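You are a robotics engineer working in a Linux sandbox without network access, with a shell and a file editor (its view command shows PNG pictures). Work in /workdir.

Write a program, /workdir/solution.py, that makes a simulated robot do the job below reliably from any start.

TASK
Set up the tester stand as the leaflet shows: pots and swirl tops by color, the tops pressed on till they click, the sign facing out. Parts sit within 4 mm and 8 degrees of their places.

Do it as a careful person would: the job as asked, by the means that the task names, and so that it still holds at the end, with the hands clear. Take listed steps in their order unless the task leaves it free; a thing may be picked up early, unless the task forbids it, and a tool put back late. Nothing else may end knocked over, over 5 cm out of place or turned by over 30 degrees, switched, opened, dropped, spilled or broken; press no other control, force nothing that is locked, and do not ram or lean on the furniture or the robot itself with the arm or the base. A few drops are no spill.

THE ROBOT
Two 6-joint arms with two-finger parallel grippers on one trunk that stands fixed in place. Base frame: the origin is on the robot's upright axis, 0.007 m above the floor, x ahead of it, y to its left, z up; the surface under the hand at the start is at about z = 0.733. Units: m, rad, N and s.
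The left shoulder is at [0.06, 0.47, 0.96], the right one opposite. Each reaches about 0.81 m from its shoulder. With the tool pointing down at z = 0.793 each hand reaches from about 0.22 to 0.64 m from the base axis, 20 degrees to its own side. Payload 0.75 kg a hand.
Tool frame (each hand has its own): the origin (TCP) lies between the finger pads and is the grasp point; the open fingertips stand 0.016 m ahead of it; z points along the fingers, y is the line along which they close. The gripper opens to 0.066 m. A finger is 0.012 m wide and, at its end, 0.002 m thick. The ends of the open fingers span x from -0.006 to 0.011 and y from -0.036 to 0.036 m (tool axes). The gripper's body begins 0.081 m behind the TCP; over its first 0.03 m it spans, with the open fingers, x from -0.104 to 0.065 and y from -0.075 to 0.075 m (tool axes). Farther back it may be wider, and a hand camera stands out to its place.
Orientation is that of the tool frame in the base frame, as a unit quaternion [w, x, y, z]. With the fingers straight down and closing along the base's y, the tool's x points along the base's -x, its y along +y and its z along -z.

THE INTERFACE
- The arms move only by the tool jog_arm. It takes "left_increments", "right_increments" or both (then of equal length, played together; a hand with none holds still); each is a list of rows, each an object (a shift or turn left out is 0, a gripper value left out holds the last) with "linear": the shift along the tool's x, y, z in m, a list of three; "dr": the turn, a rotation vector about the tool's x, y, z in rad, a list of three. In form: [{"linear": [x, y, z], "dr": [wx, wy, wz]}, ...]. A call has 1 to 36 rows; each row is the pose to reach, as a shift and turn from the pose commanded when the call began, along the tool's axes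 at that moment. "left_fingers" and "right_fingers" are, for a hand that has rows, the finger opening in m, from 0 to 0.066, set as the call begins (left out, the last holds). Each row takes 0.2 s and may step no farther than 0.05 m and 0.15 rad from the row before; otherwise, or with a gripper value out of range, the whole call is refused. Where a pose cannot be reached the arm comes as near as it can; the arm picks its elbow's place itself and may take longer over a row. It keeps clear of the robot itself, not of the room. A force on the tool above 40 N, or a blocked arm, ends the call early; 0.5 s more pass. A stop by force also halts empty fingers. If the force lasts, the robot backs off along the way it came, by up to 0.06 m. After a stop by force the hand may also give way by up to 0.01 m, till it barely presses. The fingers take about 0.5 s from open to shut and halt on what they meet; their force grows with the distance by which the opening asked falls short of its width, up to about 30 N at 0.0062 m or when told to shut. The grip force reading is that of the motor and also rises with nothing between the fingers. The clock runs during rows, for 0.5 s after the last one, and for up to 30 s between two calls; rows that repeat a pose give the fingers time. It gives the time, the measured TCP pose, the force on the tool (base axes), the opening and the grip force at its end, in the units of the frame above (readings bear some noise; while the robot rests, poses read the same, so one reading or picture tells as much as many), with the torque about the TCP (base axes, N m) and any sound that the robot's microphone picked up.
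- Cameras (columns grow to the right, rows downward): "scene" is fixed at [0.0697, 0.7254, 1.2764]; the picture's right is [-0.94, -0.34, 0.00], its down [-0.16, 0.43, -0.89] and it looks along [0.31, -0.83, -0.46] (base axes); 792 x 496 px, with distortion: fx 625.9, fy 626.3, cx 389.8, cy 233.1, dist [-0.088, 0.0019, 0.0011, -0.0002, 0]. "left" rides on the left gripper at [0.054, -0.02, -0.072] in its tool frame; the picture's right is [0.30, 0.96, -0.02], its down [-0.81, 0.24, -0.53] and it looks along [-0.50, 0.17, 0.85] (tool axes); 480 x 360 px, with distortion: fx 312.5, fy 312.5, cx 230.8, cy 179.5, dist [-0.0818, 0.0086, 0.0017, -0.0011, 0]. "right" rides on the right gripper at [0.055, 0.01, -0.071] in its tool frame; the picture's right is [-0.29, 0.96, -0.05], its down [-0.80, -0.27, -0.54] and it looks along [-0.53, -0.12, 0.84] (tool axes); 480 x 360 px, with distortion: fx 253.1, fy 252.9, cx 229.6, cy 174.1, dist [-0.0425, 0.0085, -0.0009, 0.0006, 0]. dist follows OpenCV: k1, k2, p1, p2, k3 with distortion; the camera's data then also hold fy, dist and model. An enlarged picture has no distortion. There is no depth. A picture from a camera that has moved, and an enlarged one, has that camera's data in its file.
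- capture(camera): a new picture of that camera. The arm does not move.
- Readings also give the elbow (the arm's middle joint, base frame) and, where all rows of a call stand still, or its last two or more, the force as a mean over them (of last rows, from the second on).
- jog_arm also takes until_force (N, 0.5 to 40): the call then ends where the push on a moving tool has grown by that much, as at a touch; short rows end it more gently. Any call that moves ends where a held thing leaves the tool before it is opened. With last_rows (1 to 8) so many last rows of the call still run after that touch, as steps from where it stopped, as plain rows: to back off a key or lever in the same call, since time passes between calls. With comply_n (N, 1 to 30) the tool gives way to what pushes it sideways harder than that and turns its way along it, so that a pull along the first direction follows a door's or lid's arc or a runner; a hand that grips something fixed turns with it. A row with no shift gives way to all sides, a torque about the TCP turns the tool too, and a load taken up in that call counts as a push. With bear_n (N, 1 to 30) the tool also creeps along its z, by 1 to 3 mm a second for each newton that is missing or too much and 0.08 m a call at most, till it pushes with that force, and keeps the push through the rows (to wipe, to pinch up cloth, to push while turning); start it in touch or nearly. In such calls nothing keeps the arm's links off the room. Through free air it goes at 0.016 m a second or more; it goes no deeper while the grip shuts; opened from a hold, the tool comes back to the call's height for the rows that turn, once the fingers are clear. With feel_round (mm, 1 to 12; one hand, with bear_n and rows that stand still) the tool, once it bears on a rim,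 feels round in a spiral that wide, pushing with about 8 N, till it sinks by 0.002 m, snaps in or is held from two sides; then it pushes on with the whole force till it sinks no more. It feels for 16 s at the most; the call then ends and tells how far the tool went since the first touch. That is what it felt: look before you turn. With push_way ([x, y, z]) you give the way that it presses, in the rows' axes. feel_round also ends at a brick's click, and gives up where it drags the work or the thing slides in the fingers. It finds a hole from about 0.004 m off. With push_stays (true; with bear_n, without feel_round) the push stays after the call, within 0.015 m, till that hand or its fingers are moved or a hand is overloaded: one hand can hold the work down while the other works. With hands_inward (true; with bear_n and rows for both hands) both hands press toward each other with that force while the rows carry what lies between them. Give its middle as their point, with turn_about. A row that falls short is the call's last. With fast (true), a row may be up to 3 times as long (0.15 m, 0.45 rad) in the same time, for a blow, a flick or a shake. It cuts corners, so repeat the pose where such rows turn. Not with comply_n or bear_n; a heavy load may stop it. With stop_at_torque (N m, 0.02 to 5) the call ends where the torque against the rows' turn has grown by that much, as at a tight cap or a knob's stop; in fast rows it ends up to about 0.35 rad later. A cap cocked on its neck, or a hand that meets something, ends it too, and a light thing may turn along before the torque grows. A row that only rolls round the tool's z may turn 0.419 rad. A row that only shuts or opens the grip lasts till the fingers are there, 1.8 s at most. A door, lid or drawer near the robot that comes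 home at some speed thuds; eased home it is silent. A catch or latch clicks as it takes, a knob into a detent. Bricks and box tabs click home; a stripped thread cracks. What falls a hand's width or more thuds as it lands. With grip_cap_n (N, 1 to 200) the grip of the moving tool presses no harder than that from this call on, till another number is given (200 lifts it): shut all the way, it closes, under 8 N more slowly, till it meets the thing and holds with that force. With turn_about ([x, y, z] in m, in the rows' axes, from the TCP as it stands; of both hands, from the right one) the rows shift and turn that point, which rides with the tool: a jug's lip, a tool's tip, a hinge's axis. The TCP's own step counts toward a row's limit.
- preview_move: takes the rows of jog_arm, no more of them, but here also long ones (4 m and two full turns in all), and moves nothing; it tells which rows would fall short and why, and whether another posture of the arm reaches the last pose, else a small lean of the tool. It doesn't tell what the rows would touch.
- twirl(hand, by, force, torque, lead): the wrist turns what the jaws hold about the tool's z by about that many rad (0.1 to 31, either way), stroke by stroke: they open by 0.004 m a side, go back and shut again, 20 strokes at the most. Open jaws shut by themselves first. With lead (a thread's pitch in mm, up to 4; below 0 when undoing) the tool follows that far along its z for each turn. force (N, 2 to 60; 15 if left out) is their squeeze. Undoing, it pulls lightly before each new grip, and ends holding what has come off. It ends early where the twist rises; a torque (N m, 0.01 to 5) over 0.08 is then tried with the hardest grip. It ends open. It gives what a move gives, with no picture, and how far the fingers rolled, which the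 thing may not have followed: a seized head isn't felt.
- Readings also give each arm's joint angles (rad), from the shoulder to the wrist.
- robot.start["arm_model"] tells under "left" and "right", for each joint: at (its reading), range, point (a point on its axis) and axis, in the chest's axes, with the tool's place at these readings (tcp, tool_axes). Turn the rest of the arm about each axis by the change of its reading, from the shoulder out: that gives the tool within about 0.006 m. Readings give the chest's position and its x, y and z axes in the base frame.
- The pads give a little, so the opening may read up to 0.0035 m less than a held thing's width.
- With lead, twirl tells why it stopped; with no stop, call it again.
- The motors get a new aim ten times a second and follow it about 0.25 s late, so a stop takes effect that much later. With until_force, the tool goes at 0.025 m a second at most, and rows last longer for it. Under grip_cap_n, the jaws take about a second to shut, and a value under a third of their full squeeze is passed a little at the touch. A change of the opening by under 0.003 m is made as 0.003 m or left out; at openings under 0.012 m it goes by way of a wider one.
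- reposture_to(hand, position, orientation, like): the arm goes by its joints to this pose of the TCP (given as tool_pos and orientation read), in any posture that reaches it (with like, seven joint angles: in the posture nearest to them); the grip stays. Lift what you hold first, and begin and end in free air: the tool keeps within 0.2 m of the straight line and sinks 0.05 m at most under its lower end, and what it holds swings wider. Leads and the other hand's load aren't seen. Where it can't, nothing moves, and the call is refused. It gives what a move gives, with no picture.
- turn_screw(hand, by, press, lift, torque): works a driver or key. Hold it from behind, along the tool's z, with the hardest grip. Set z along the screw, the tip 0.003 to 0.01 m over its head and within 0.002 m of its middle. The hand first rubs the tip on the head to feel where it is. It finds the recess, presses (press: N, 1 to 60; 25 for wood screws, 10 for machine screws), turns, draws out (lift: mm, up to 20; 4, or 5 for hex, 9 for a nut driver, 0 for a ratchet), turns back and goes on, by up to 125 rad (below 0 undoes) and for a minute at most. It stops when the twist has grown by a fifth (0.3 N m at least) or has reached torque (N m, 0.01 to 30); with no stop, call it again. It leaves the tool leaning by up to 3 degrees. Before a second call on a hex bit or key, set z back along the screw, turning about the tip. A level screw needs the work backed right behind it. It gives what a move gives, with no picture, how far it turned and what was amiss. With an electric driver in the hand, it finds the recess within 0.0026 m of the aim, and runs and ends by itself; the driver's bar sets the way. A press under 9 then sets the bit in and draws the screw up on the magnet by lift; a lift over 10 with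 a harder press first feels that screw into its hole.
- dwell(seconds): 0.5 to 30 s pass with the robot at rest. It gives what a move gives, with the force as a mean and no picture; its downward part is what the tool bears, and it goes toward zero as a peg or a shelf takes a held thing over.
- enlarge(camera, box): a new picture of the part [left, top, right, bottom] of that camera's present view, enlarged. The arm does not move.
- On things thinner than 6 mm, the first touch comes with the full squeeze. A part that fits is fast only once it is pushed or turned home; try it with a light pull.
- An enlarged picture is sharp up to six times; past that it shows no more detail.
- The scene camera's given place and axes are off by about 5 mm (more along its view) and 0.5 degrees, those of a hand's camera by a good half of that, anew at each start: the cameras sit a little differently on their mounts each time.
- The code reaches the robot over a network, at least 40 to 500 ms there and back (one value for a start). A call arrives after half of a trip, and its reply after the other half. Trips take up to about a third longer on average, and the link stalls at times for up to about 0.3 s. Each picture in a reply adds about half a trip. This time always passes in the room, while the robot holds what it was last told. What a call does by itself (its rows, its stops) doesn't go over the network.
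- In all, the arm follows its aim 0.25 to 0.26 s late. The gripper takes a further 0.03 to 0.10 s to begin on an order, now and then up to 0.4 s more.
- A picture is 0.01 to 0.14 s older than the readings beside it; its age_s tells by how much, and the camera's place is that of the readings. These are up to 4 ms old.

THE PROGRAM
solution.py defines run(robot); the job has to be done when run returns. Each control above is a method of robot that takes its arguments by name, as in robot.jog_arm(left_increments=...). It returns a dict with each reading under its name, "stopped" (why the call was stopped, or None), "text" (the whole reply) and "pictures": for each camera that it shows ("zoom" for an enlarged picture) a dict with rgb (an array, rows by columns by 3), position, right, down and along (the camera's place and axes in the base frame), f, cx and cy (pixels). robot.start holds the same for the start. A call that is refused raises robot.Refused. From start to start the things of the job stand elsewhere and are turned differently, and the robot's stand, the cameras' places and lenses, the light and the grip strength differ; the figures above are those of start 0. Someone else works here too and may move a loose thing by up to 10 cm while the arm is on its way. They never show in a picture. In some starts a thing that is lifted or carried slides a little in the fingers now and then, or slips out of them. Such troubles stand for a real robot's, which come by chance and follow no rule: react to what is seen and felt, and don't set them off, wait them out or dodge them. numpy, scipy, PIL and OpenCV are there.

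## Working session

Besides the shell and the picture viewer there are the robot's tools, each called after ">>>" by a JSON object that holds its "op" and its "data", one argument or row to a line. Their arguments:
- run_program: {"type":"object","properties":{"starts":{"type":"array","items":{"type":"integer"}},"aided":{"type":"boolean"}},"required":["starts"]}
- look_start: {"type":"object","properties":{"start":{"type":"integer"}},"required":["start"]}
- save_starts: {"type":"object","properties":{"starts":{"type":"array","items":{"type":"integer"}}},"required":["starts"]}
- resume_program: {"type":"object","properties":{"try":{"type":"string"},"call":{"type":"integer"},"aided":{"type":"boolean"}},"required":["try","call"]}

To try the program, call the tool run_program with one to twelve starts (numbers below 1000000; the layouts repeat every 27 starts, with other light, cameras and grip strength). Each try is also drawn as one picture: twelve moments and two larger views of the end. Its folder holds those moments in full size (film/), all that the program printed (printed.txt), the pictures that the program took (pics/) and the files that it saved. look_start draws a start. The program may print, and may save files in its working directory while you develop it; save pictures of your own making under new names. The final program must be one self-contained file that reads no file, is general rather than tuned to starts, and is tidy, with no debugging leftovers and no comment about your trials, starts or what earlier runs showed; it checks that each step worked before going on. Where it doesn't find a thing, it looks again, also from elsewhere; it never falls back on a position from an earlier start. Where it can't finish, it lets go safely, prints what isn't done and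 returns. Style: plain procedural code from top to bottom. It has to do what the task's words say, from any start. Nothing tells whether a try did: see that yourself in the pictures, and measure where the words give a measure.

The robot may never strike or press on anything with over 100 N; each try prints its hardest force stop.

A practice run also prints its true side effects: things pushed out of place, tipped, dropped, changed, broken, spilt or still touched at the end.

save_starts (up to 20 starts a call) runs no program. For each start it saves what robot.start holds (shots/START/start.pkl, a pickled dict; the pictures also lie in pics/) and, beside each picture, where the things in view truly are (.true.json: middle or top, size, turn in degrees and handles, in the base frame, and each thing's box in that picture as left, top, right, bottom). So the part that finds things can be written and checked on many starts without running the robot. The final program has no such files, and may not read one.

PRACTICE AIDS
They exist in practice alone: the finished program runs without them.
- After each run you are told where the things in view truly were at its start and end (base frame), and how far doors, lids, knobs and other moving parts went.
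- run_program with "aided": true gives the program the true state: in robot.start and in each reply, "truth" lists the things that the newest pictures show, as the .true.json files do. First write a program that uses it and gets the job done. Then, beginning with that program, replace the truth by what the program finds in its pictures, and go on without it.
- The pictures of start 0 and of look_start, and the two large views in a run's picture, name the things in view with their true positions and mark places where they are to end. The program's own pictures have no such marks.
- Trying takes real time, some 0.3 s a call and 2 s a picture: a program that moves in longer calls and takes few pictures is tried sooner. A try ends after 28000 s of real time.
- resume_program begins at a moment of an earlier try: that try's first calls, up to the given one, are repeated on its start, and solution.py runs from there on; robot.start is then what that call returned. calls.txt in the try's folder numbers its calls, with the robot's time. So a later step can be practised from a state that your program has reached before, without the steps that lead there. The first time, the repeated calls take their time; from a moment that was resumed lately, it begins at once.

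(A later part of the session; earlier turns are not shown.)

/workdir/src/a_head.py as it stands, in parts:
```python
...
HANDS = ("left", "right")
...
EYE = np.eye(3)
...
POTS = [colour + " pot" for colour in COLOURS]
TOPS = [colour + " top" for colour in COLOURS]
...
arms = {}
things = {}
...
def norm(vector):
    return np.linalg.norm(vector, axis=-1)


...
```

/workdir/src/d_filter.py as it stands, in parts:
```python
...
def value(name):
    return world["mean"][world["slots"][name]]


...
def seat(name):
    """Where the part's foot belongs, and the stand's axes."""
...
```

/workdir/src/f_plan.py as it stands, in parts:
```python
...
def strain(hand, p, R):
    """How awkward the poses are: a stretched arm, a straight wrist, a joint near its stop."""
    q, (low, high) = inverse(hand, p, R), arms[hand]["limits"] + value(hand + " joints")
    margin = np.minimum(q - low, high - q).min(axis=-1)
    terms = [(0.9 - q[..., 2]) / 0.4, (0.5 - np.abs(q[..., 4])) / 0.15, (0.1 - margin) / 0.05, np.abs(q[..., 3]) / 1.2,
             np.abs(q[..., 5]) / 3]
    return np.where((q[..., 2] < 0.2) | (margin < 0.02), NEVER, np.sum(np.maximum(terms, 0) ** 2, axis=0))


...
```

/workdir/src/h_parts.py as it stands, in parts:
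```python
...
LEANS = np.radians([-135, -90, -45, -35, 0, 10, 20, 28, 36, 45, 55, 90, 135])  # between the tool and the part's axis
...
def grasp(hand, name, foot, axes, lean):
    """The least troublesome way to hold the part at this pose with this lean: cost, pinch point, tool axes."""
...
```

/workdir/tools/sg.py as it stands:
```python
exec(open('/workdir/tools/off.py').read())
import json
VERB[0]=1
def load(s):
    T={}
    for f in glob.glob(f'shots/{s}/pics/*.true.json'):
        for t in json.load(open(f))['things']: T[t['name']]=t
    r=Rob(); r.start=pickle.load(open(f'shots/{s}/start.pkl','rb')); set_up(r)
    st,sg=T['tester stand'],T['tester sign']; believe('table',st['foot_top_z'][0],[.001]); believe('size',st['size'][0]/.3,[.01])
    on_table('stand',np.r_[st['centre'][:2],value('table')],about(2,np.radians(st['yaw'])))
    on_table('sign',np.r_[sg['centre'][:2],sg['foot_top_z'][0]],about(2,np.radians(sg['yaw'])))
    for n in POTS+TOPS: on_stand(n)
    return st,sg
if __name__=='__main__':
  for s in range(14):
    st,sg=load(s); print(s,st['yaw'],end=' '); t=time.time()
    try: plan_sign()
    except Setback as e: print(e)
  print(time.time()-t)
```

>>> {"op": "run_program", "data": {
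  "starts": [12,7,2,0,3],
  "aided": true
}}

```text
start 12: the program ran to its end; ended at 117 s after 53 calls; force stops 0; side effects: try card is still touched; picture: runs/018_start12/film.png
truly, at the start (base frame, m): tester stand middle [0.447, 0.029, 0.754], turned 35.0 degrees; red tester pot middle [0.575, -0.288, 0.744], turned -172.0 degrees; orange tester pot middle [0.397, 0.205, 0.744], turned 120.0 degrees; yellow tester pot middle [0.497, -0.38, 0.744], turned 44.0 degrees; green tester pot middle [0.648, 0.107, 0.744], turned 16.0 degrees; blue tester pot middle [0.295, -0.2, 0.744], turned -14.0 degrees; tester sign middle [0.73, -0.256, 0.79], turned -75.0 degrees; red swirl top middle [0.501, 0.223, 0.75], turned 108.0 degrees; orange swirl top middle [0.462, -0.327, 0.75], turned 145.0 degrees; yellow swirl top middle [0.239, 0.174, 0.75], turned -140.0 degrees; green swirl top middle [0.313, 0.155, 0.75], turned -23.0 degrees; blue swirl top middle [0.5, -0.233, 0.75], turned -91.0 degrees; shelf divider middle [0.568, -0.508, 0.762], turned -75.0 degrees; glue stick pack middle [0.657, -0.447, 0.774], turned -109.0 degrees; shelf divider middle [0.572, -0.54, 0.762], turned -74.0 degrees; shelf divider middle [0.597, -0.569, 0.762], turned -66.0 degrees
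truly, at the end (base frame, m): tester stand middle [0.447, 0.029, 0.754], turned 35.0 degrees; red tester pot middle [0.575, -0.288, 0.744], turned -172.0 degrees; orange tester pot middle [0.397, 0.205, 0.744], turned 120.0 degrees; yellow tester pot middle [0.497, -0.38, 0.744], turned 44.0 degrees; green tester pot middle [0.648, 0.107, 0.744], turned 16.0 degrees; blue tester pot middle [0.295, -0.2, 0.744], turned -14.0 degrees; tester sign middle [0.352, -0.078, 0.942], turned -140.0 degrees; red swirl top middle [0.501, 0.223, 0.75], turned 108.0 degrees; orange swirl top middle [0.462, -0.327, 0.75], turned 145.0 degrees; yellow swirl top middle [0.239, 0.174, 0.75], turned -140.0 degrees; green swirl top middle [0.313, 0.155, 0.75], turned -23.0 degrees; blue swirl top middle [0.5, -0.233, 0.75], turned -91.0 degrees

start 7: the program ran to its end; ended at 112 s after 51 calls; force stops 0; side effects: try card is still touched; picture: runs/018_start7/film.png
truly, at the start (base frame, m): tester stand middle [0.507, -0.071, 0.769], turned 7.0 degrees; red tester pot middle [0.572, 0.084, 0.759], turned -123.0 degrees; orange tester pot middle [0.353, 0.175, 0.759], turned 134.0 degrees; yellow tester pot middle [0.64, 0.326, 0.759], turned 115.0 degrees; green tester pot middle [0.445, -0.293, 0.759], turned 50.0 degrees; blue tester pot middle [0.489, -0.409, 0.759], turned -96.0 degrees; tester sign middle [0.739, -0.336, 0.805], turned -82.0 degrees; red swirl top middle [0.347, 0.062, 0.765], turned 83.0 degrees; orange swirl top middle [0.657, -0.24, 0.765], turned -162.0 degrees; yellow swirl top middle [0.556, -0.211, 0.765], turned 49.0 degrees; green swirl top middle [0.5, -0.279, 0.765], turned 74.0 degrees; blue swirl top middle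 [0.438, 0.02, 0.765], turned 11.0 degrees; glue stick pack middle [0.623, -0.51, 0.793], turned -83.0 degrees
truly, at the end (base frame, m): tester stand middle [0.507, -0.071, 0.769], turned 7.0 degrees; red tester pot middle [0.572, 0.084, 0.759], turned -123.0 degrees; orange tester pot middle [0.353, 0.175, 0.759], turned 134.0 degrees; yellow tester pot middle [0.64, 0.326, 0.759], turned 115.0 degrees; green tester pot middle [0.445, -0.293, 0.759], turned 50.0 degrees; blue tester pot middle [0.489, -0.409, 0.759], turned -96.0 degrees; tester sign middle [0.352, -0.081, 0.959], turned -141.0 degrees; red swirl top middle [0.347, 0.062, 0.765], turned 83.0 degrees; orange swirl top middle [0.657, -0.24, 0.765], turned -162.0 degrees; yellow swirl top middle [0.556, -0.211, 0.765], turned 49.0 degrees; green swirl top middle [0.5, -0.279, 0.765], turned 74.0 degrees; blue swirl top middle [0.438, 0.02, 0.765], turned 11.0 degrees

start 2: the program ran to its end; ended at 100 s after 55 calls; force stops 0; side effects: try card is still touched; picture: runs/018_start2/film.png
truly, at the start (base frame, m): tester stand middle [0.486, 0.054, 0.77], turned -161.0 degrees; red tester pot middle [0.565, 0.224, 0.761], turned 18.0 degrees; orange tester pot middle [0.644, -0.112, 0.761], turned -151.0 degrees; yellow tester pot middle [0.447, 0.168, 0.761], turned -171.0 degrees; green tester pot middle [0.575, -0.206, 0.761], turned 105.0 degrees; blue tester pot middle [0.352, -0.128, 0.761], turned 74.0 degrees; tester sign middle [0.69, -0.189, 0.807], turned -80.0 degrees; red swirl top middle [0.306, 0.256, 0.766], turned 135.0 degrees; orange swirl top middle [0.415, -0.27, 0.766], turned -89.0 degrees; yellow swirl top middle [0.341, 0.176,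 0.766], turned 43.0 degrees; green swirl top middle [0.469, -0.084, 0.766], turned -139.0 degrees; blue swirl top middle [0.384, 0.281, 0.766], turned 28.0 degrees; shelf divider middle [0.51, -0.428, 0.778], turned -80.0 degrees; glue stick pack middle [0.587, -0.387, 0.792], turned -55.0 degrees
truly, at the end (base frame, m): tester stand middle [0.486, 0.054, 0.77], turned -161.0 degrees; red tester pot middle [0.565, 0.224, 0.761], turned 18.0 degrees; orange tester pot middle [0.644, -0.112, 0.761], turned -151.0 degrees; yellow tester pot middle [0.447, 0.168, 0.761], turned -171.0 degrees; blue tester pot middle [0.352, -0.128, 0.761], turned 74.0 degrees; tester sign middle [0.347, -0.064, 0.947], turned -119.0 degrees; red swirl top middle [0.306, 0.256, 0.766], turned 135.0 degrees; orange swirl top middle [0.415, -0.27, 0.766], turned -89.0 degrees; yellow swirl top middle [0.341, 0.176, 0.766], turned 43.0 degrees; green swirl top middle [0.469, -0.084, 0.766], turned -139.0 degrees; blue swirl top middle [0.384, 0.281, 0.766], turned 28.0 degrees; glue stick pack middle [0.587, -0.387, 0.792], turned -55.0 degrees; shelf divider middle [0.51, -0.428, 0.778], turned -80.0 degrees

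start 0: the program ran to its end; ended at 87 s after 45 calls; force stops 0; side effects: try card is still touched; picture: runs/018_start0/film.png
truly, at the start (base frame, m): tester stand middle [0.409, 0.028, 0.754], turned -96.0 degrees; red tester pot middle [0.623, 0.268, 0.745], turned 57.0 degrees; orange tester pot middle [0.504, 0.277, 0.745], turned 157.0 degrees; yellow tester pot middle [0.236, 0.118, 0.745], turned 159.0 degrees; green tester pot middle [0.451, 0.25, 0.745], turned -105.0 degrees; blue tester pot middle [0.535, 0.201, 0.745], turned -68.0 degrees; tester sign middle [0.685, -0.217, 0.788], turned -80.0 degrees; red swirl top middle [0.518, -0.119, 0.75], turned -99.0 degrees; orange swirl top middle [0.602, -0.092, 0.75], turned 158.0 degrees; yellow swirl top middle [0.557, -0.254, 0.75], turned -119.0 degrees; green swirl top middle [0.548, -0.317, 0.75], turned 118.0 degrees; blue swirl top middle [0.445, -0.151, 0.75], turned -28.0 degrees; shelf divider middle [0.464, -0.429, 0.764], turned -85.0 degrees; shelf divider middle [0.497, -0.458, 0.764], turned -77.0 degrees; glue stick pack middle [0.612, -0.425, 0.778], turned -68.0 degrees; shelf divider middle [0.507, -0.513, 0.764], turned -81.0 degrees
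truly, at the end (base frame, m): tester stand middle [0.409, 0.028, 0.754], turned -96.0 degrees; red tester pot middle [0.623, 0.268, 0.745], turned 57.0 degrees; orange tester pot middle [0.504, 0.277, 0.745], turned 157.0 degrees; yellow tester pot middle [0.236, 0.118, 0.745], turned 159.0 degrees; green tester pot middle [0.451, 0.25, 0.745], turned -105.0 degrees; blue tester pot middle [0.535, 0.201, 0.745], turned -68.0 degrees; tester sign middle [0.335, -0.096, 0.944], turned -123.0 degrees; red swirl top middle [0.518, -0.119, 0.75], turned -99.0 degrees; orange swirl top middle [0.602, -0.092, 0.75], turned 158.0 degrees; yellow swirl top middle [0.557, -0.254, 0.75], turned -119.0 degrees; green swirl top middle [0.548, -0.317, 0.75], turned 118.0 degrees; blue swirl top middle [0.445, -0.151, 0.75], turned -28.0 degrees; shelf divider middle [0.464, -0.429, 0.764], turned -85.0 degrees; shelf divider middle [0.497, -0.458, 0.764], turned -77.0 degrees

start 3: the program ran to its end; ended at 116 s after 53 calls; force stops 0; side effects: try card is still touched; picture: runs/018_start3/film.png
truly, at the start (base frame, m): tester stand middle [0.491, -0.059, 0.758], turned 17.0 degrees; red tester pot middle [0.386, -0.334, 0.748], turned -13.0 degrees; orange tester pot middle [0.504, 0.1, 0.748], turned 171.0 degrees; yellow tester pot middle [0.357, -0.219, 0.748], turned -86.0 degrees; green tester pot middle [0.583, -0.302, 0.748], turned -104.0 degrees; blue tester pot middle [0.56, 0.27, 0.748], turned -27.0 degrees; tester sign middle [0.706, -0.296, 0.797], turned -92.0 degrees; red swirl top middle [0.587, 0.159, 0.753], turned 90.0 degrees; orange swirl top middle [0.552, -0.201, 0.753], turned 93.0 degrees; yellow swirl top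 middle [0.338, 0.133, 0.753], turned -95.0 degrees; green swirl top middle [0.419, 0.211, 0.753], turned 2.0 degrees; blue swirl top middle [0.647, -0.241, 0.753], turned 152.0 degrees; shelf divider middle [0.503, -0.499, 0.764], turned -88.0 degrees; glue stick pack middle [0.609, -0.484, 0.778], turned -85.0 degrees; shelf divider middle [0.507, -0.552, 0.764], turned -88.0 degrees; crayon box middle [0.67, -0.43, 0.782], turned -139.0 degrees
truly, at the end (base frame, m): tester stand middle [0.491, -0.059, 0.758], turned 17.0 degrees; red tester pot middle [0.386, -0.334, 0.748], turned -13.0 degrees; orange tester pot middle [0.504, 0.1, 0.748], turned 171.0 degrees; yellow tester pot middle [0.357, -0.219, 0.748], turned -86.0 degrees; green tester pot middle [0.583, -0.302, 0.748], turned -104.0 degrees; blue tester pot middle [0.56, 0.27, 0.748], turned -27.0 degrees; tester sign middle [0.359, -0.061, 0.937], turned -125.0 degrees; red swirl top middle [0.587, 0.159, 0.753], turned 90.0 degrees; orange swirl top middle [0.552, -0.201, 0.753], turned 93.0 degrees; yellow swirl top middle [0.338, 0.133, 0.753], turned -95.0 degrees; green swirl top middle [0.419, 0.211, 0.753], turned 2.0 degrees; blue swirl top middle [0.647, -0.241, 0.753], turned 152.0 degrees
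```

```bash
cd /workdir && for s in 12 7 2 0 3; do echo == $s; grep -h -E "pull|pinch|plan|SETB|EVENT|FAIL" runs/018_start$s/out.txt | cut -c1-110 | head -22; done
```

```text
== 12
[51 #28] plan sign 34 [('right', 0, -18, 0)] take 46.2 rest 2.3
[95 #45] pull [3. 0.] [-0.4 -3.3  0.1] [-8.2 -2.8  1.8] 0.01 31.0
[97 #46] pull [ 3.  24.9] [-1.4  5.9 24.9] [-2.9 -0.9  0. ] 0.0021 34.0
[109 #50] pinch on sign [-1.206 -1.005 98.443] 16.517773594551652
[112 #52] pinch on sign [-1.005 -0.812 98.48 ] 16.531678926193116
== 7
[50 #28] plan sign 30 [('right', 0, -18, 0)] take 35.3 rest 1.6
[88 #40] pull [3. 0.] [-1.1 -1.5 -1.7] [0.1 0.2 5.3] 0.0089 27.0
[89 #41] pull [3.  7.1] [-2.7  1.   5.4] [-3.2  1.1 -1.4] 0.0092 28.0
[90 #42] pull [1.5 7.4] [-2.7 -2.9  5.6] [-2.7 -0.2 -3. ] 0.0079 27.0
[92 #43] pull [2.5 8.6] [-2.8 -3.5  6.9] [ 3.3  3.5 -2.3] 0.0076 27.0
[93 #44] pull [ 3.1 27.7] [ 0.3  2.  26. ] [ 6.3  1.9 -1. ] 0.0017 29.0
[104 #48] pinch on sign [-2.652 -0.749 96.193] 18.349785407527506
[106 #50] pinch on sign [-2.584 -0.892 96.301] 18.370648226720405
== 2
[44 #28] plan sign 22 [('right', 42, 18, 3)] take 23.3 rest 1.1
[77 #42] pull [3. 0.] [ 0.3 -1.5  1.4] [-2.7 -1.1  4.3] 0.0065 20.0
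[79 #43] pull [3.  2.4] [ 0.4 -0.8  3.8] [-3.  -0.8 -3.8] 0.0061 20.0
[80 #44] pull [3.2 2.5] [ 0.6 -0.6  3.9] [ 6.1  1.3 -3.1] 0.0061 20.0
[81 #45] pull [4.3 5.7] [ 0.2 -0.9  7.1] [ 5.8  0.9 -4.3] 0.0061 20.0
[82 #46] pull [ 4.2 10. ] [ 0.1 -0.7 11.4] [ 8.1  3.8 -4.2] 0.0061 20.0
[82 #47] pull [ 3.7 15.2] [-0.5 -5.8 16.4] [ 8.4  3.2 -3.9] 0.0049 19.0
[84 #48] pull [ 2.9 31.8] [  0.6 -10.6  32.7] [ 8.   2.4 -0.8] 0.0019 19.0
[93 #52] pinch on sign [41.609 -0.527 97.253] 25.83937223154433
[96 #54] pinch on sign [41.853 -0.294 97.077] 25.948988337086558
== 0
[43 #28] plan sign 18 [('right', 0, 18, 3)] take 15.1 rest 1.1
[69 #37] pull [3. 0.] [0.2 1.  7.3] [ 2.  -0.5  7.3] 0.0047 17.0
[71 #38] pull [ 3.  33.3] [ 0.7  8.3 40.3] [-4.1 -0.9  1.1] 0.0018 20.0
[80 #42] pinch on sign [  0.765  -0.747 102.358] 18.556158039479453
[83 #44] pinch on sign [  0.994  -1.029 102.592] 18.6414731226561
== 3
[52 #28] plan sign 14 [('right', 42, 18, 0), ('left', -42, -50, 3)] take 11.8 rest 11.1
[90 #41] pull [3. 0.] [ 0.2 -2.2  0.9] [-5.3 -0.5  3. ] 0.0032 12.0
[92 #42] pull [3.  6.6] [-2.2 -3.3  7.5] [ 5.3 -0.5 -0.5] 0.003 12.0
[93 #43] pull [1.7 7.1] [-2.3 -7.3  7.7] [ 4.6  0.1 -3. ] 0.0025 11.0
[94 #44] pull [2.6 7.9] [-2.3 -8.4  8.4] [-1.1  0.1 -2.9] 0.0023 11.0
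[95 #45] pull [ 3.4 14.3] [-3.2 -7.8 14.9] [ 4.3  0.1 -2.3] 0.0025 11.0
[96 #46] pull [ 2.2 24.3] [-3.8 -8.7 24.9] [ 9.2  0.5 -1.3] 0.0021 11.0
[107 #50] pinch on sign [42.049 -0.772 94.075] -15.48278863206951
[110 #52] pinch on sign [42.201 -0.55  94.035] -15.478218087764153
```

```bash
cd /workdir
awk '$1>=33 && $1<=39' runs/018_start0/moves.txt | cut -c1-150; echo; awk '$1>=33 && $1<=47' runs/018_start12/moves.txt | cut -c1-150;  echo; awk '$1>=33 && $1<=42' runs/018_start3/moves.txt | cut -c1-150
```

```text
33 64.1 right [ 678.2 -223.6  859. ] [  6.   0. -54.   3.  12.   2.] [-3.6 -1.3 -0.3] 0.032 0.2 [ 0.3   1.32  0.18  0.28  1.31 -1.53]
34 65.3 right [ 684.2 -220.3  853.7] [  5. -18.  -6.   4. -10.  -2.] [-5.1 -1.8  0.5] 0.032 0.1 [ 0.3   1.35  0.16  0.28  1.29 -1.53]
35 66.2 right [ 683.7 -220.9  834.2] [  2. -16. -19.   6.   5.   1.] [2.9 0.5 0.4] 0.032 0.1 [ 0.3   1.37  0.18  0.28  1.26 -1.54]
36 67.5 right [ 683.8 -220.   822. ] [  3. -21.   5.   5. -11.  -4.] [-6.3 -1.4 -2.9] 0.032 0.0 [ 0.3   1.39  0.17  0.29  1.25 -1.54]
37 68.9 right [ 685.2 -219.7  829.6] [ -1. -21.   6.   4. -11.  -8.] [ 2.  -0.5  7.3] 0.0047 30.1 [ 0.3   1.39  0.15  0.28  1.26 -1.53]
38 70.6 right [ 692.4 -219.   862.6] [ -8. -40.  40.   7. -33.  -4.] [-4.1 -0.9  1.1] 0.0018 30.3 [ 0.3   1.37  0.1   0.29  1.29 -1.52]
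39 72.6 right [ 648.  -226.5  875.6] [  4. -43.   3.   7.  -6. -10.] [ 7.3  3.1 -0.2] 0.0018 29.9 [ 0.31  1.01  0.75  0.32  1.   -1.6 ]

33 77.0 right [ 730.2 -255.4  868.3] [  6. -10. -20. -10.  -2.  11.] [-5.5 -2.7  0.7] 0.0319 0.0 [ 0.42  1.36  0.16 -0.44  1.14  1.91]
34 78.4 right [ 729.4 -255.6  850. ] [  3. -12. -13.  -4.   0.   3.] [1.8 0.8 1.1] 0.0319 0.1 [ 0.42  1.38  0.17 -0.44  1.12  1.92]
35 79.6 right [ 727.8 -256.   827.4] [  3.   4. -68.   1.  31.  -6.] [4.8 1.3 0.4] 0.0319 0.1 [ 0.42  1.39  0.23 -0.45  1.06  1.94]
36 81.0 right [ 729.2 -255.4  821.7] [  3.  -3. -35.  -2.  14.  -3.] [-2.5 -1.8  0.3] 0.0319 0.0 [ 0.42  1.39  0.25 -0.46  1.04  1.96]
37 82.6 right [ 731.7 -255.1  833.7] [  5. -52.  25. -12. -21.  17.] [ 2.7  1.7 -1.7] 0.0319 0.0 [ 0.42  1.4   0.2  -0.45  1.07  1.95]
38 84.1 right [ 729.3 -256.7  820.2] [  7. -12. -17.  -7.   7.  -1.] [ 0.2 -0.4  0.3] 0.0319 0.1 [ 0.42  1.41  0.21 -0.46  1.06  1.96]
39 85.8 right [ 731.5 -255.3  832.9] [  7. -53.  14.  -9. -13.   6.] [-1.2  0.2 -0.6] 0.0319 0.1 [ 0.42  1.41  0.19 -0.46  1.08  1.96]
40 87.5 right [ 728.9 -256.4  821.6] [  4. -22.   1.  -4. -12.   1.] [-6.1 -4.   1.1] 0.0319 0.1 [ 0.42  1.42  0.18 -0.46  1.08  1.96]
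41 89.1 right [ 731.8 -254.6  832.2] [  4. -57.  22.  -9. -19.   9.] [ 5.2  1.8 -1.7] 0.0319 0.0 [ 0.43  1.42  0.16 -0.46  1.09  1.94]
42 90.7 right [ 729.3 -254.3  817.7] [  2. -17. -24.  -4.   9.   2.] [3.6 1.8 0.1] 0.0319 0.0 [ 0.42  1.42  0.2  -0.46  1.06  1.95]
43 92.3 right [ 730.4 -254.4  835.3] [  1. -34. -20. -11.   3.   7.] [ 7.3  3.4 -1.1] 0.0319 0.0 [ 0.42  1.39  0.22 -0.46  1.07  1.95]
44 93.7 right [ 729.7 -255.1  826.4] [ -0.  -5. -33.  -4.   6.  -1.] [-7.2 -3.2  0.6] 0.0319 0.0 [ 0.42  1.39  0.25 -0.47  1.04  1.97]
45 95.3 right [ 727.  -255.5  827. ] [ -1. -28.   6.  -9. -28.  19.] [-8.2 -2.8  1.8] 0.01 32.8 [ 0.43  1.39  0.23 -0.46  1.07  1.95]
46 97.4 right [ 735.9 -252.1  851.6] [ -8. -40.   9. -13. -30.  14.] [-2.9 -0.9  0. ] 0.0021 32.3 [ 0.43  1.39  0.18 -0.47  1.07  1.92]
47 100.1 right [ 662.9 -274.1  880.2] [  4. -44.   5.  -5.  -5.   3.] [ 5.7  2.2 -0.7] 0.0018 32.8 [ 0.45  0.91  0.99 -0.61  0.79  2.17]

33 78.3 right [ 702.  -338.1  877.4] [ -5.  -3. -33.   6.   2.   8.] [-7.  -1.3 -0.5] 0.032 0.0 [0.11 1.3  0.16 0.28 1.39 1.65]
34 79.6 right [ 705.2 -338.   864.2] [ -2.  -0. -35.   4.   6.   0.] [-4.7 -0.4 -0.2] 0.032 0.1 [0.11 1.32 0.18 0.28 1.36 1.64]
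35 81.0 right [ 702.2 -338.   842.9] [ -2. -15.  -7.   4.  -7.  -5.] [-7.7  0.   0.4] 0.032 0.1 [0.11 1.35 0.19 0.29 1.35 1.64]
36 82.0 right [ 707.6 -336.7  841.4] [ -2.   4. -37.  -1.  15.   0.] [2.5 0.  1. ] 0.032 0.1 [0.11 1.34 0.2  0.29 1.31 1.62]
37 83.5 right [ 703.6 -337.8  829.2] [ -4.  -2. -30.  -0.  14.  -1.] [-0.8  0.2  1.6] 0.032 0.1 [0.11 1.34 0.24 0.29 1.3  1.62]
38 85.1 right [ 706.1 -337.9  840.7] [ -4. -24. -38.   5.  14.   1.] [ 9.1  1.4 -1.2] 0.032 0.1 [0.11 1.32 0.25 0.29 1.29 1.61]
39 86.8 right [ 703.3 -336.8  832.8] [ -4.   1. -30.  -0.  10.   4.] [-1.7  1.1 -0.1] 0.032 0.0 [0.11 1.32 0.26 0.3  1.28 1.61]
40 88.4 right [ 705.9 -337.6  837.4] [ -7. -48.   2.   4. -14.  -3.] [-2.2 -0.6 -1.3] 0.032 0.0 [0.11 1.34 0.23 0.29 1.3  1.62]
41 90.0 right [ 703.4 -338.   836.3] [  1. -15. -29.  -2.  -1.   1.] [-5.3 -0.5  3. ] 0.0032 33.3 [0.11 1.33 0.25 0.29 1.3  1.62]
42 91.7 right [ 702.2 -335.7  842.8] [ -0. -49.  -8.  10. -16.   6.] [ 5.3 -0.5 -0.5] 0.003 33.2 [0.11 1.33 0.23 0.3  1.32 1.62]
```

```bash
cd /workdir
ls runs tmp | tr '\n' ' '; ls runs/008_start8 runs/010* 2>/dev/null| tr '\n' ' '; grep -l -i drag tmp/*.py runs/*/*.txt runs/*/*.py 2>/dev/null
```

```text
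runs: 002_start0 003_start0 004_start0 004_start5 004_start8 005_start5 005_start8 006_start0 007_start0 008_start0 009_start1 009_start10 009_start11 009_start12 009_start29 009_start33 009_start4 009_start7 010_start0 010_start4 010_start6 011_start0 011_start11 011_start4 011_start7 012_start11 012_start12 012_start4 012_start7 013_start11 013_start12 013_start7 014_start12 014_start7 015_start12 015_start7 016_start12 016_start7 017_start12 017_start2 017_start3 017_start7 018_start0 018_start12 018_start2 018_start3 018_start7  tmp: a.py cams.pkl exp.py m.png m2.png o.txt q.py q2.py runs/010_start0: calls.txt film film.png looks.pkl moves.txt out.txt pics printed.txt solution.py  runs/010_start4: calls.txt film film.png looks.pkl moves.txt out.txt pics printed.txt solution.py  runs/010_start6: calls.txt film film.png looks.pkl moves.txt out.txt pics printed.txt solution.py runs/008_start0/out.txt
runs/008_start0/solution.py
```

```bash
cd /workdir && grep -n -i -B14 -A10 drag runs/008_start0/solution.py | tail -45 | cut -c1-200; grep -i -A8 drag runs/008_start0/out.txt | tail -24 | cut -c1-200
```

```text
264-        grip(h,0); off=tool(h)[0]-p; off-=R[:,1]*(off@R[:,1]); off=R.T@off; say(h,'shut'); R0=R
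265-        p=np.array([.409,.028,z0])+Rs@np.array([.058*k,-.008,.026+gh+(0 if pot else .02)])*sc; R=O(h,p,t); p=p+R@off; log('seat',p*1000)
266-        move(h,[(p0+Z*.12,R0),(p+Z*.08,R),(p+Z*.03,R)]); servo(h,p+Z*.011,R); cap(h,p)
267-        servo(h,p,R,.002,.001,6,.006); say(h,'in')
268-        if not pot:
269-            q=joints(h); expect_lag(h)
270-            for F in(4,8,12,16,20,24,28,32):
271-                bear(h,q,-Z*F); say(h,'F%d'%F)
272-                if arms[h]['click']: break
273-            cap(h,p); bear(h,joints(h),0*Z); say(h,'relax')
274-        grip(h,.044); move(h,[(p+Z*.08,R)],.015); cap(h)
275-    name='tester sign'; h='left'; p=np.array([.409,.028,z0])+Rs@np.array([-.02,.043,.036])*sc; R=Rs@about(1,np.pi-.3)
276-    move('right',[(np.array([.33,-.42,.98]),D)])
277-    move(h,[(p+Z*.1,R),(p+Z*.04,R)],fingers=.028); servo(h,p+Z*.015,R); servo(h,p,R); grip(h,0); say(h,'slot')
278:    servo(h,p+np.array([-.01,.01,0]),R,.002,.002,4); say(h,'drag'); cap(h,p); bear(h,joints(h),0*Z); grip(h,.028); move(h,[(p+Z*.1,R),(np.array([.33,.42,.98]),D)])
279-    h='right'; Rs=about(2,np.radians(-80))
280-    p=np.array([.685,-.217,.838-.009]); R=Rs@about(0,np.radians(19))@np.diag([1,-1,-1.]); log(inverse(h,p,R))
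281-    move(h,[(np.array([.6,-.22,.9]),R),(p+Z*.035,R)],fingers=.025); servo(h,p+Z*.02,R); cap(h,p)
282-    servo(h,p,R); grip(h,0); say(h,'shut'); cap(h,p)
283-    for d in(.01,.02,.03,.04): servo(h,p+Z*d,R,.003,.003,4); say(h,'up')
284-    cap(h,p); move(h,[(p+Z*.06-np.array([.1,0,0]),Rs@np.diag([1,-1,-1.]))]); cap(h,p-np.array([.1,0,0]))
[142] drag [442.7  52.2 768. ] [ 7.4 -7.5 -2.7] 0.0109
[142]     [([0.4, 0.037, 0.754], 0), ([0.685, -0.217, 0.788], 0)]
[150] [ 0.41418151  1.45439456  0.         -0.07902472  1.36503544 -1.32756998]
[168] servo FAILED [ 3.4  1.4 15.1] F [ 7.5  3.2 -1.8] lag [[-11.0, -15.0, -31.0, -4.0, -12.0, -15.0], [1.0, 21.0, -3.0, 1.0, -5.0, 1.0]]
[168]     [([0.4, 0.037, 0.754], 0), ([0.685, -0.217, 0.788], 0)]
[177] servo 9 [0.8 0.2 1.2] turn [-1.   2.1 -0.2]
[179] shut [ 684.2 -217.2  827.5] [4.5 2.9 4.1] 0.0057
[179]     [([0.4, 0.037, 0.754], 0), ([0.685, -0.217, 0.788], 0)]
[181] servo 2 [-1.9 -1.3 -1.8] turn [-1.1  2.9 -0.4]
```

```bash
cd /workdir && sed -i 's/(q\[..., 2\] < 0.2) | (margin < 0.02)/(q[..., 2] < 0.34) | (margin < 0.02)/' src/f_plan.py && python3 - <<'E'
exec(open('/workdir/tools/sg.py').read().split("if __name__")[0])
for s in range(14):
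    st,sg=load(s)
    for n in POTS+TOPS: del things[n]
    out=[]
    for n in POTS:
        c=min((grasp(h,n,*seat(n),l)[0],round(np.degrees(l)),h) for h in HANDS for l in LEANS)
        out.append((round(float(norm((seat(n)[0]-arms[c[2]]['shoulder'])[:2])),3),round(float(c[0]),1),c[1]))
    print(s,value('table'),sorted(out)[-2:])
st,sg=load(0)
for z in (.731,.749):
  print([(r,)+min((round(float(grasp('left','red pot',np.r_[.06+r*.8,.47-r*.6,z+.026],EYE,l)[0]),1),round(np.degrees(l))) for l in LEANS) for r in (.66,.68,.69,.70,.71,.72,.73,.74)])
E
```

```text
0 [0.733] [(0.557, 0.0, 10), (0.558, 0.0, 10)]
1 [0.741] [(0.59, 0.1, 10), (0.615, 0.1, 20)]
2 [0.748] [(0.617, 0.1, 20), (0.65, 0.3, 28)]
3 [0.734] [(0.648, 0.3, 28), (0.705, 1.2, 36)]
4 [0.749] [(0.624, 0.2, 20), (0.657, 0.4, 28)]
5 [0.731] [(0.608, 0.1, 20), (0.651, 0.4, 28)]
6 [0.744] [(0.592, 0.1, 10), (0.619, 0.1, 20)]
7 [0.747] [(0.643, 0.2, 28), (0.693, 0.8, 36)]
8 [0.744] [(0.719, 1.2, 45), (0.758, 1000.0, -135)]
9 [0.748] [(0.589, 0.1, 10), (0.61, 0.1, 20)]
10 [0.742] [(0.558, 0.0, 10), (0.59, 0.1, 10)]
11 [0.734] [(0.622, 0.1, 20), (0.684, 0.5, 36)]
12 [0.732] [(0.618, 0.2, 20), (0.629, 0.2, 20)]
13 [0.749] [(0.586, 0.1, 10), (0.63, 0.2, 20)]
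[(0.66, 0.4, 28), (0.68, 0.5, 36), (0.69, 0.6, 36), (0.7, 1.0, 36), (0.71, 1.4, 45), (0.72, 1.3, 45), (0.73, 2.3, 45), (0.74, 5.4, 55)]
[(0.66, 0.4, 28), (0.68, 0.5, 36), (0.69, 0.6, 36), (0.7, 0.9, 36), (0.71, 1.2, 45), (0.72, 1.1, 45), (0.73, 1.4, 45), (0.74, 3.6, -45)]
```

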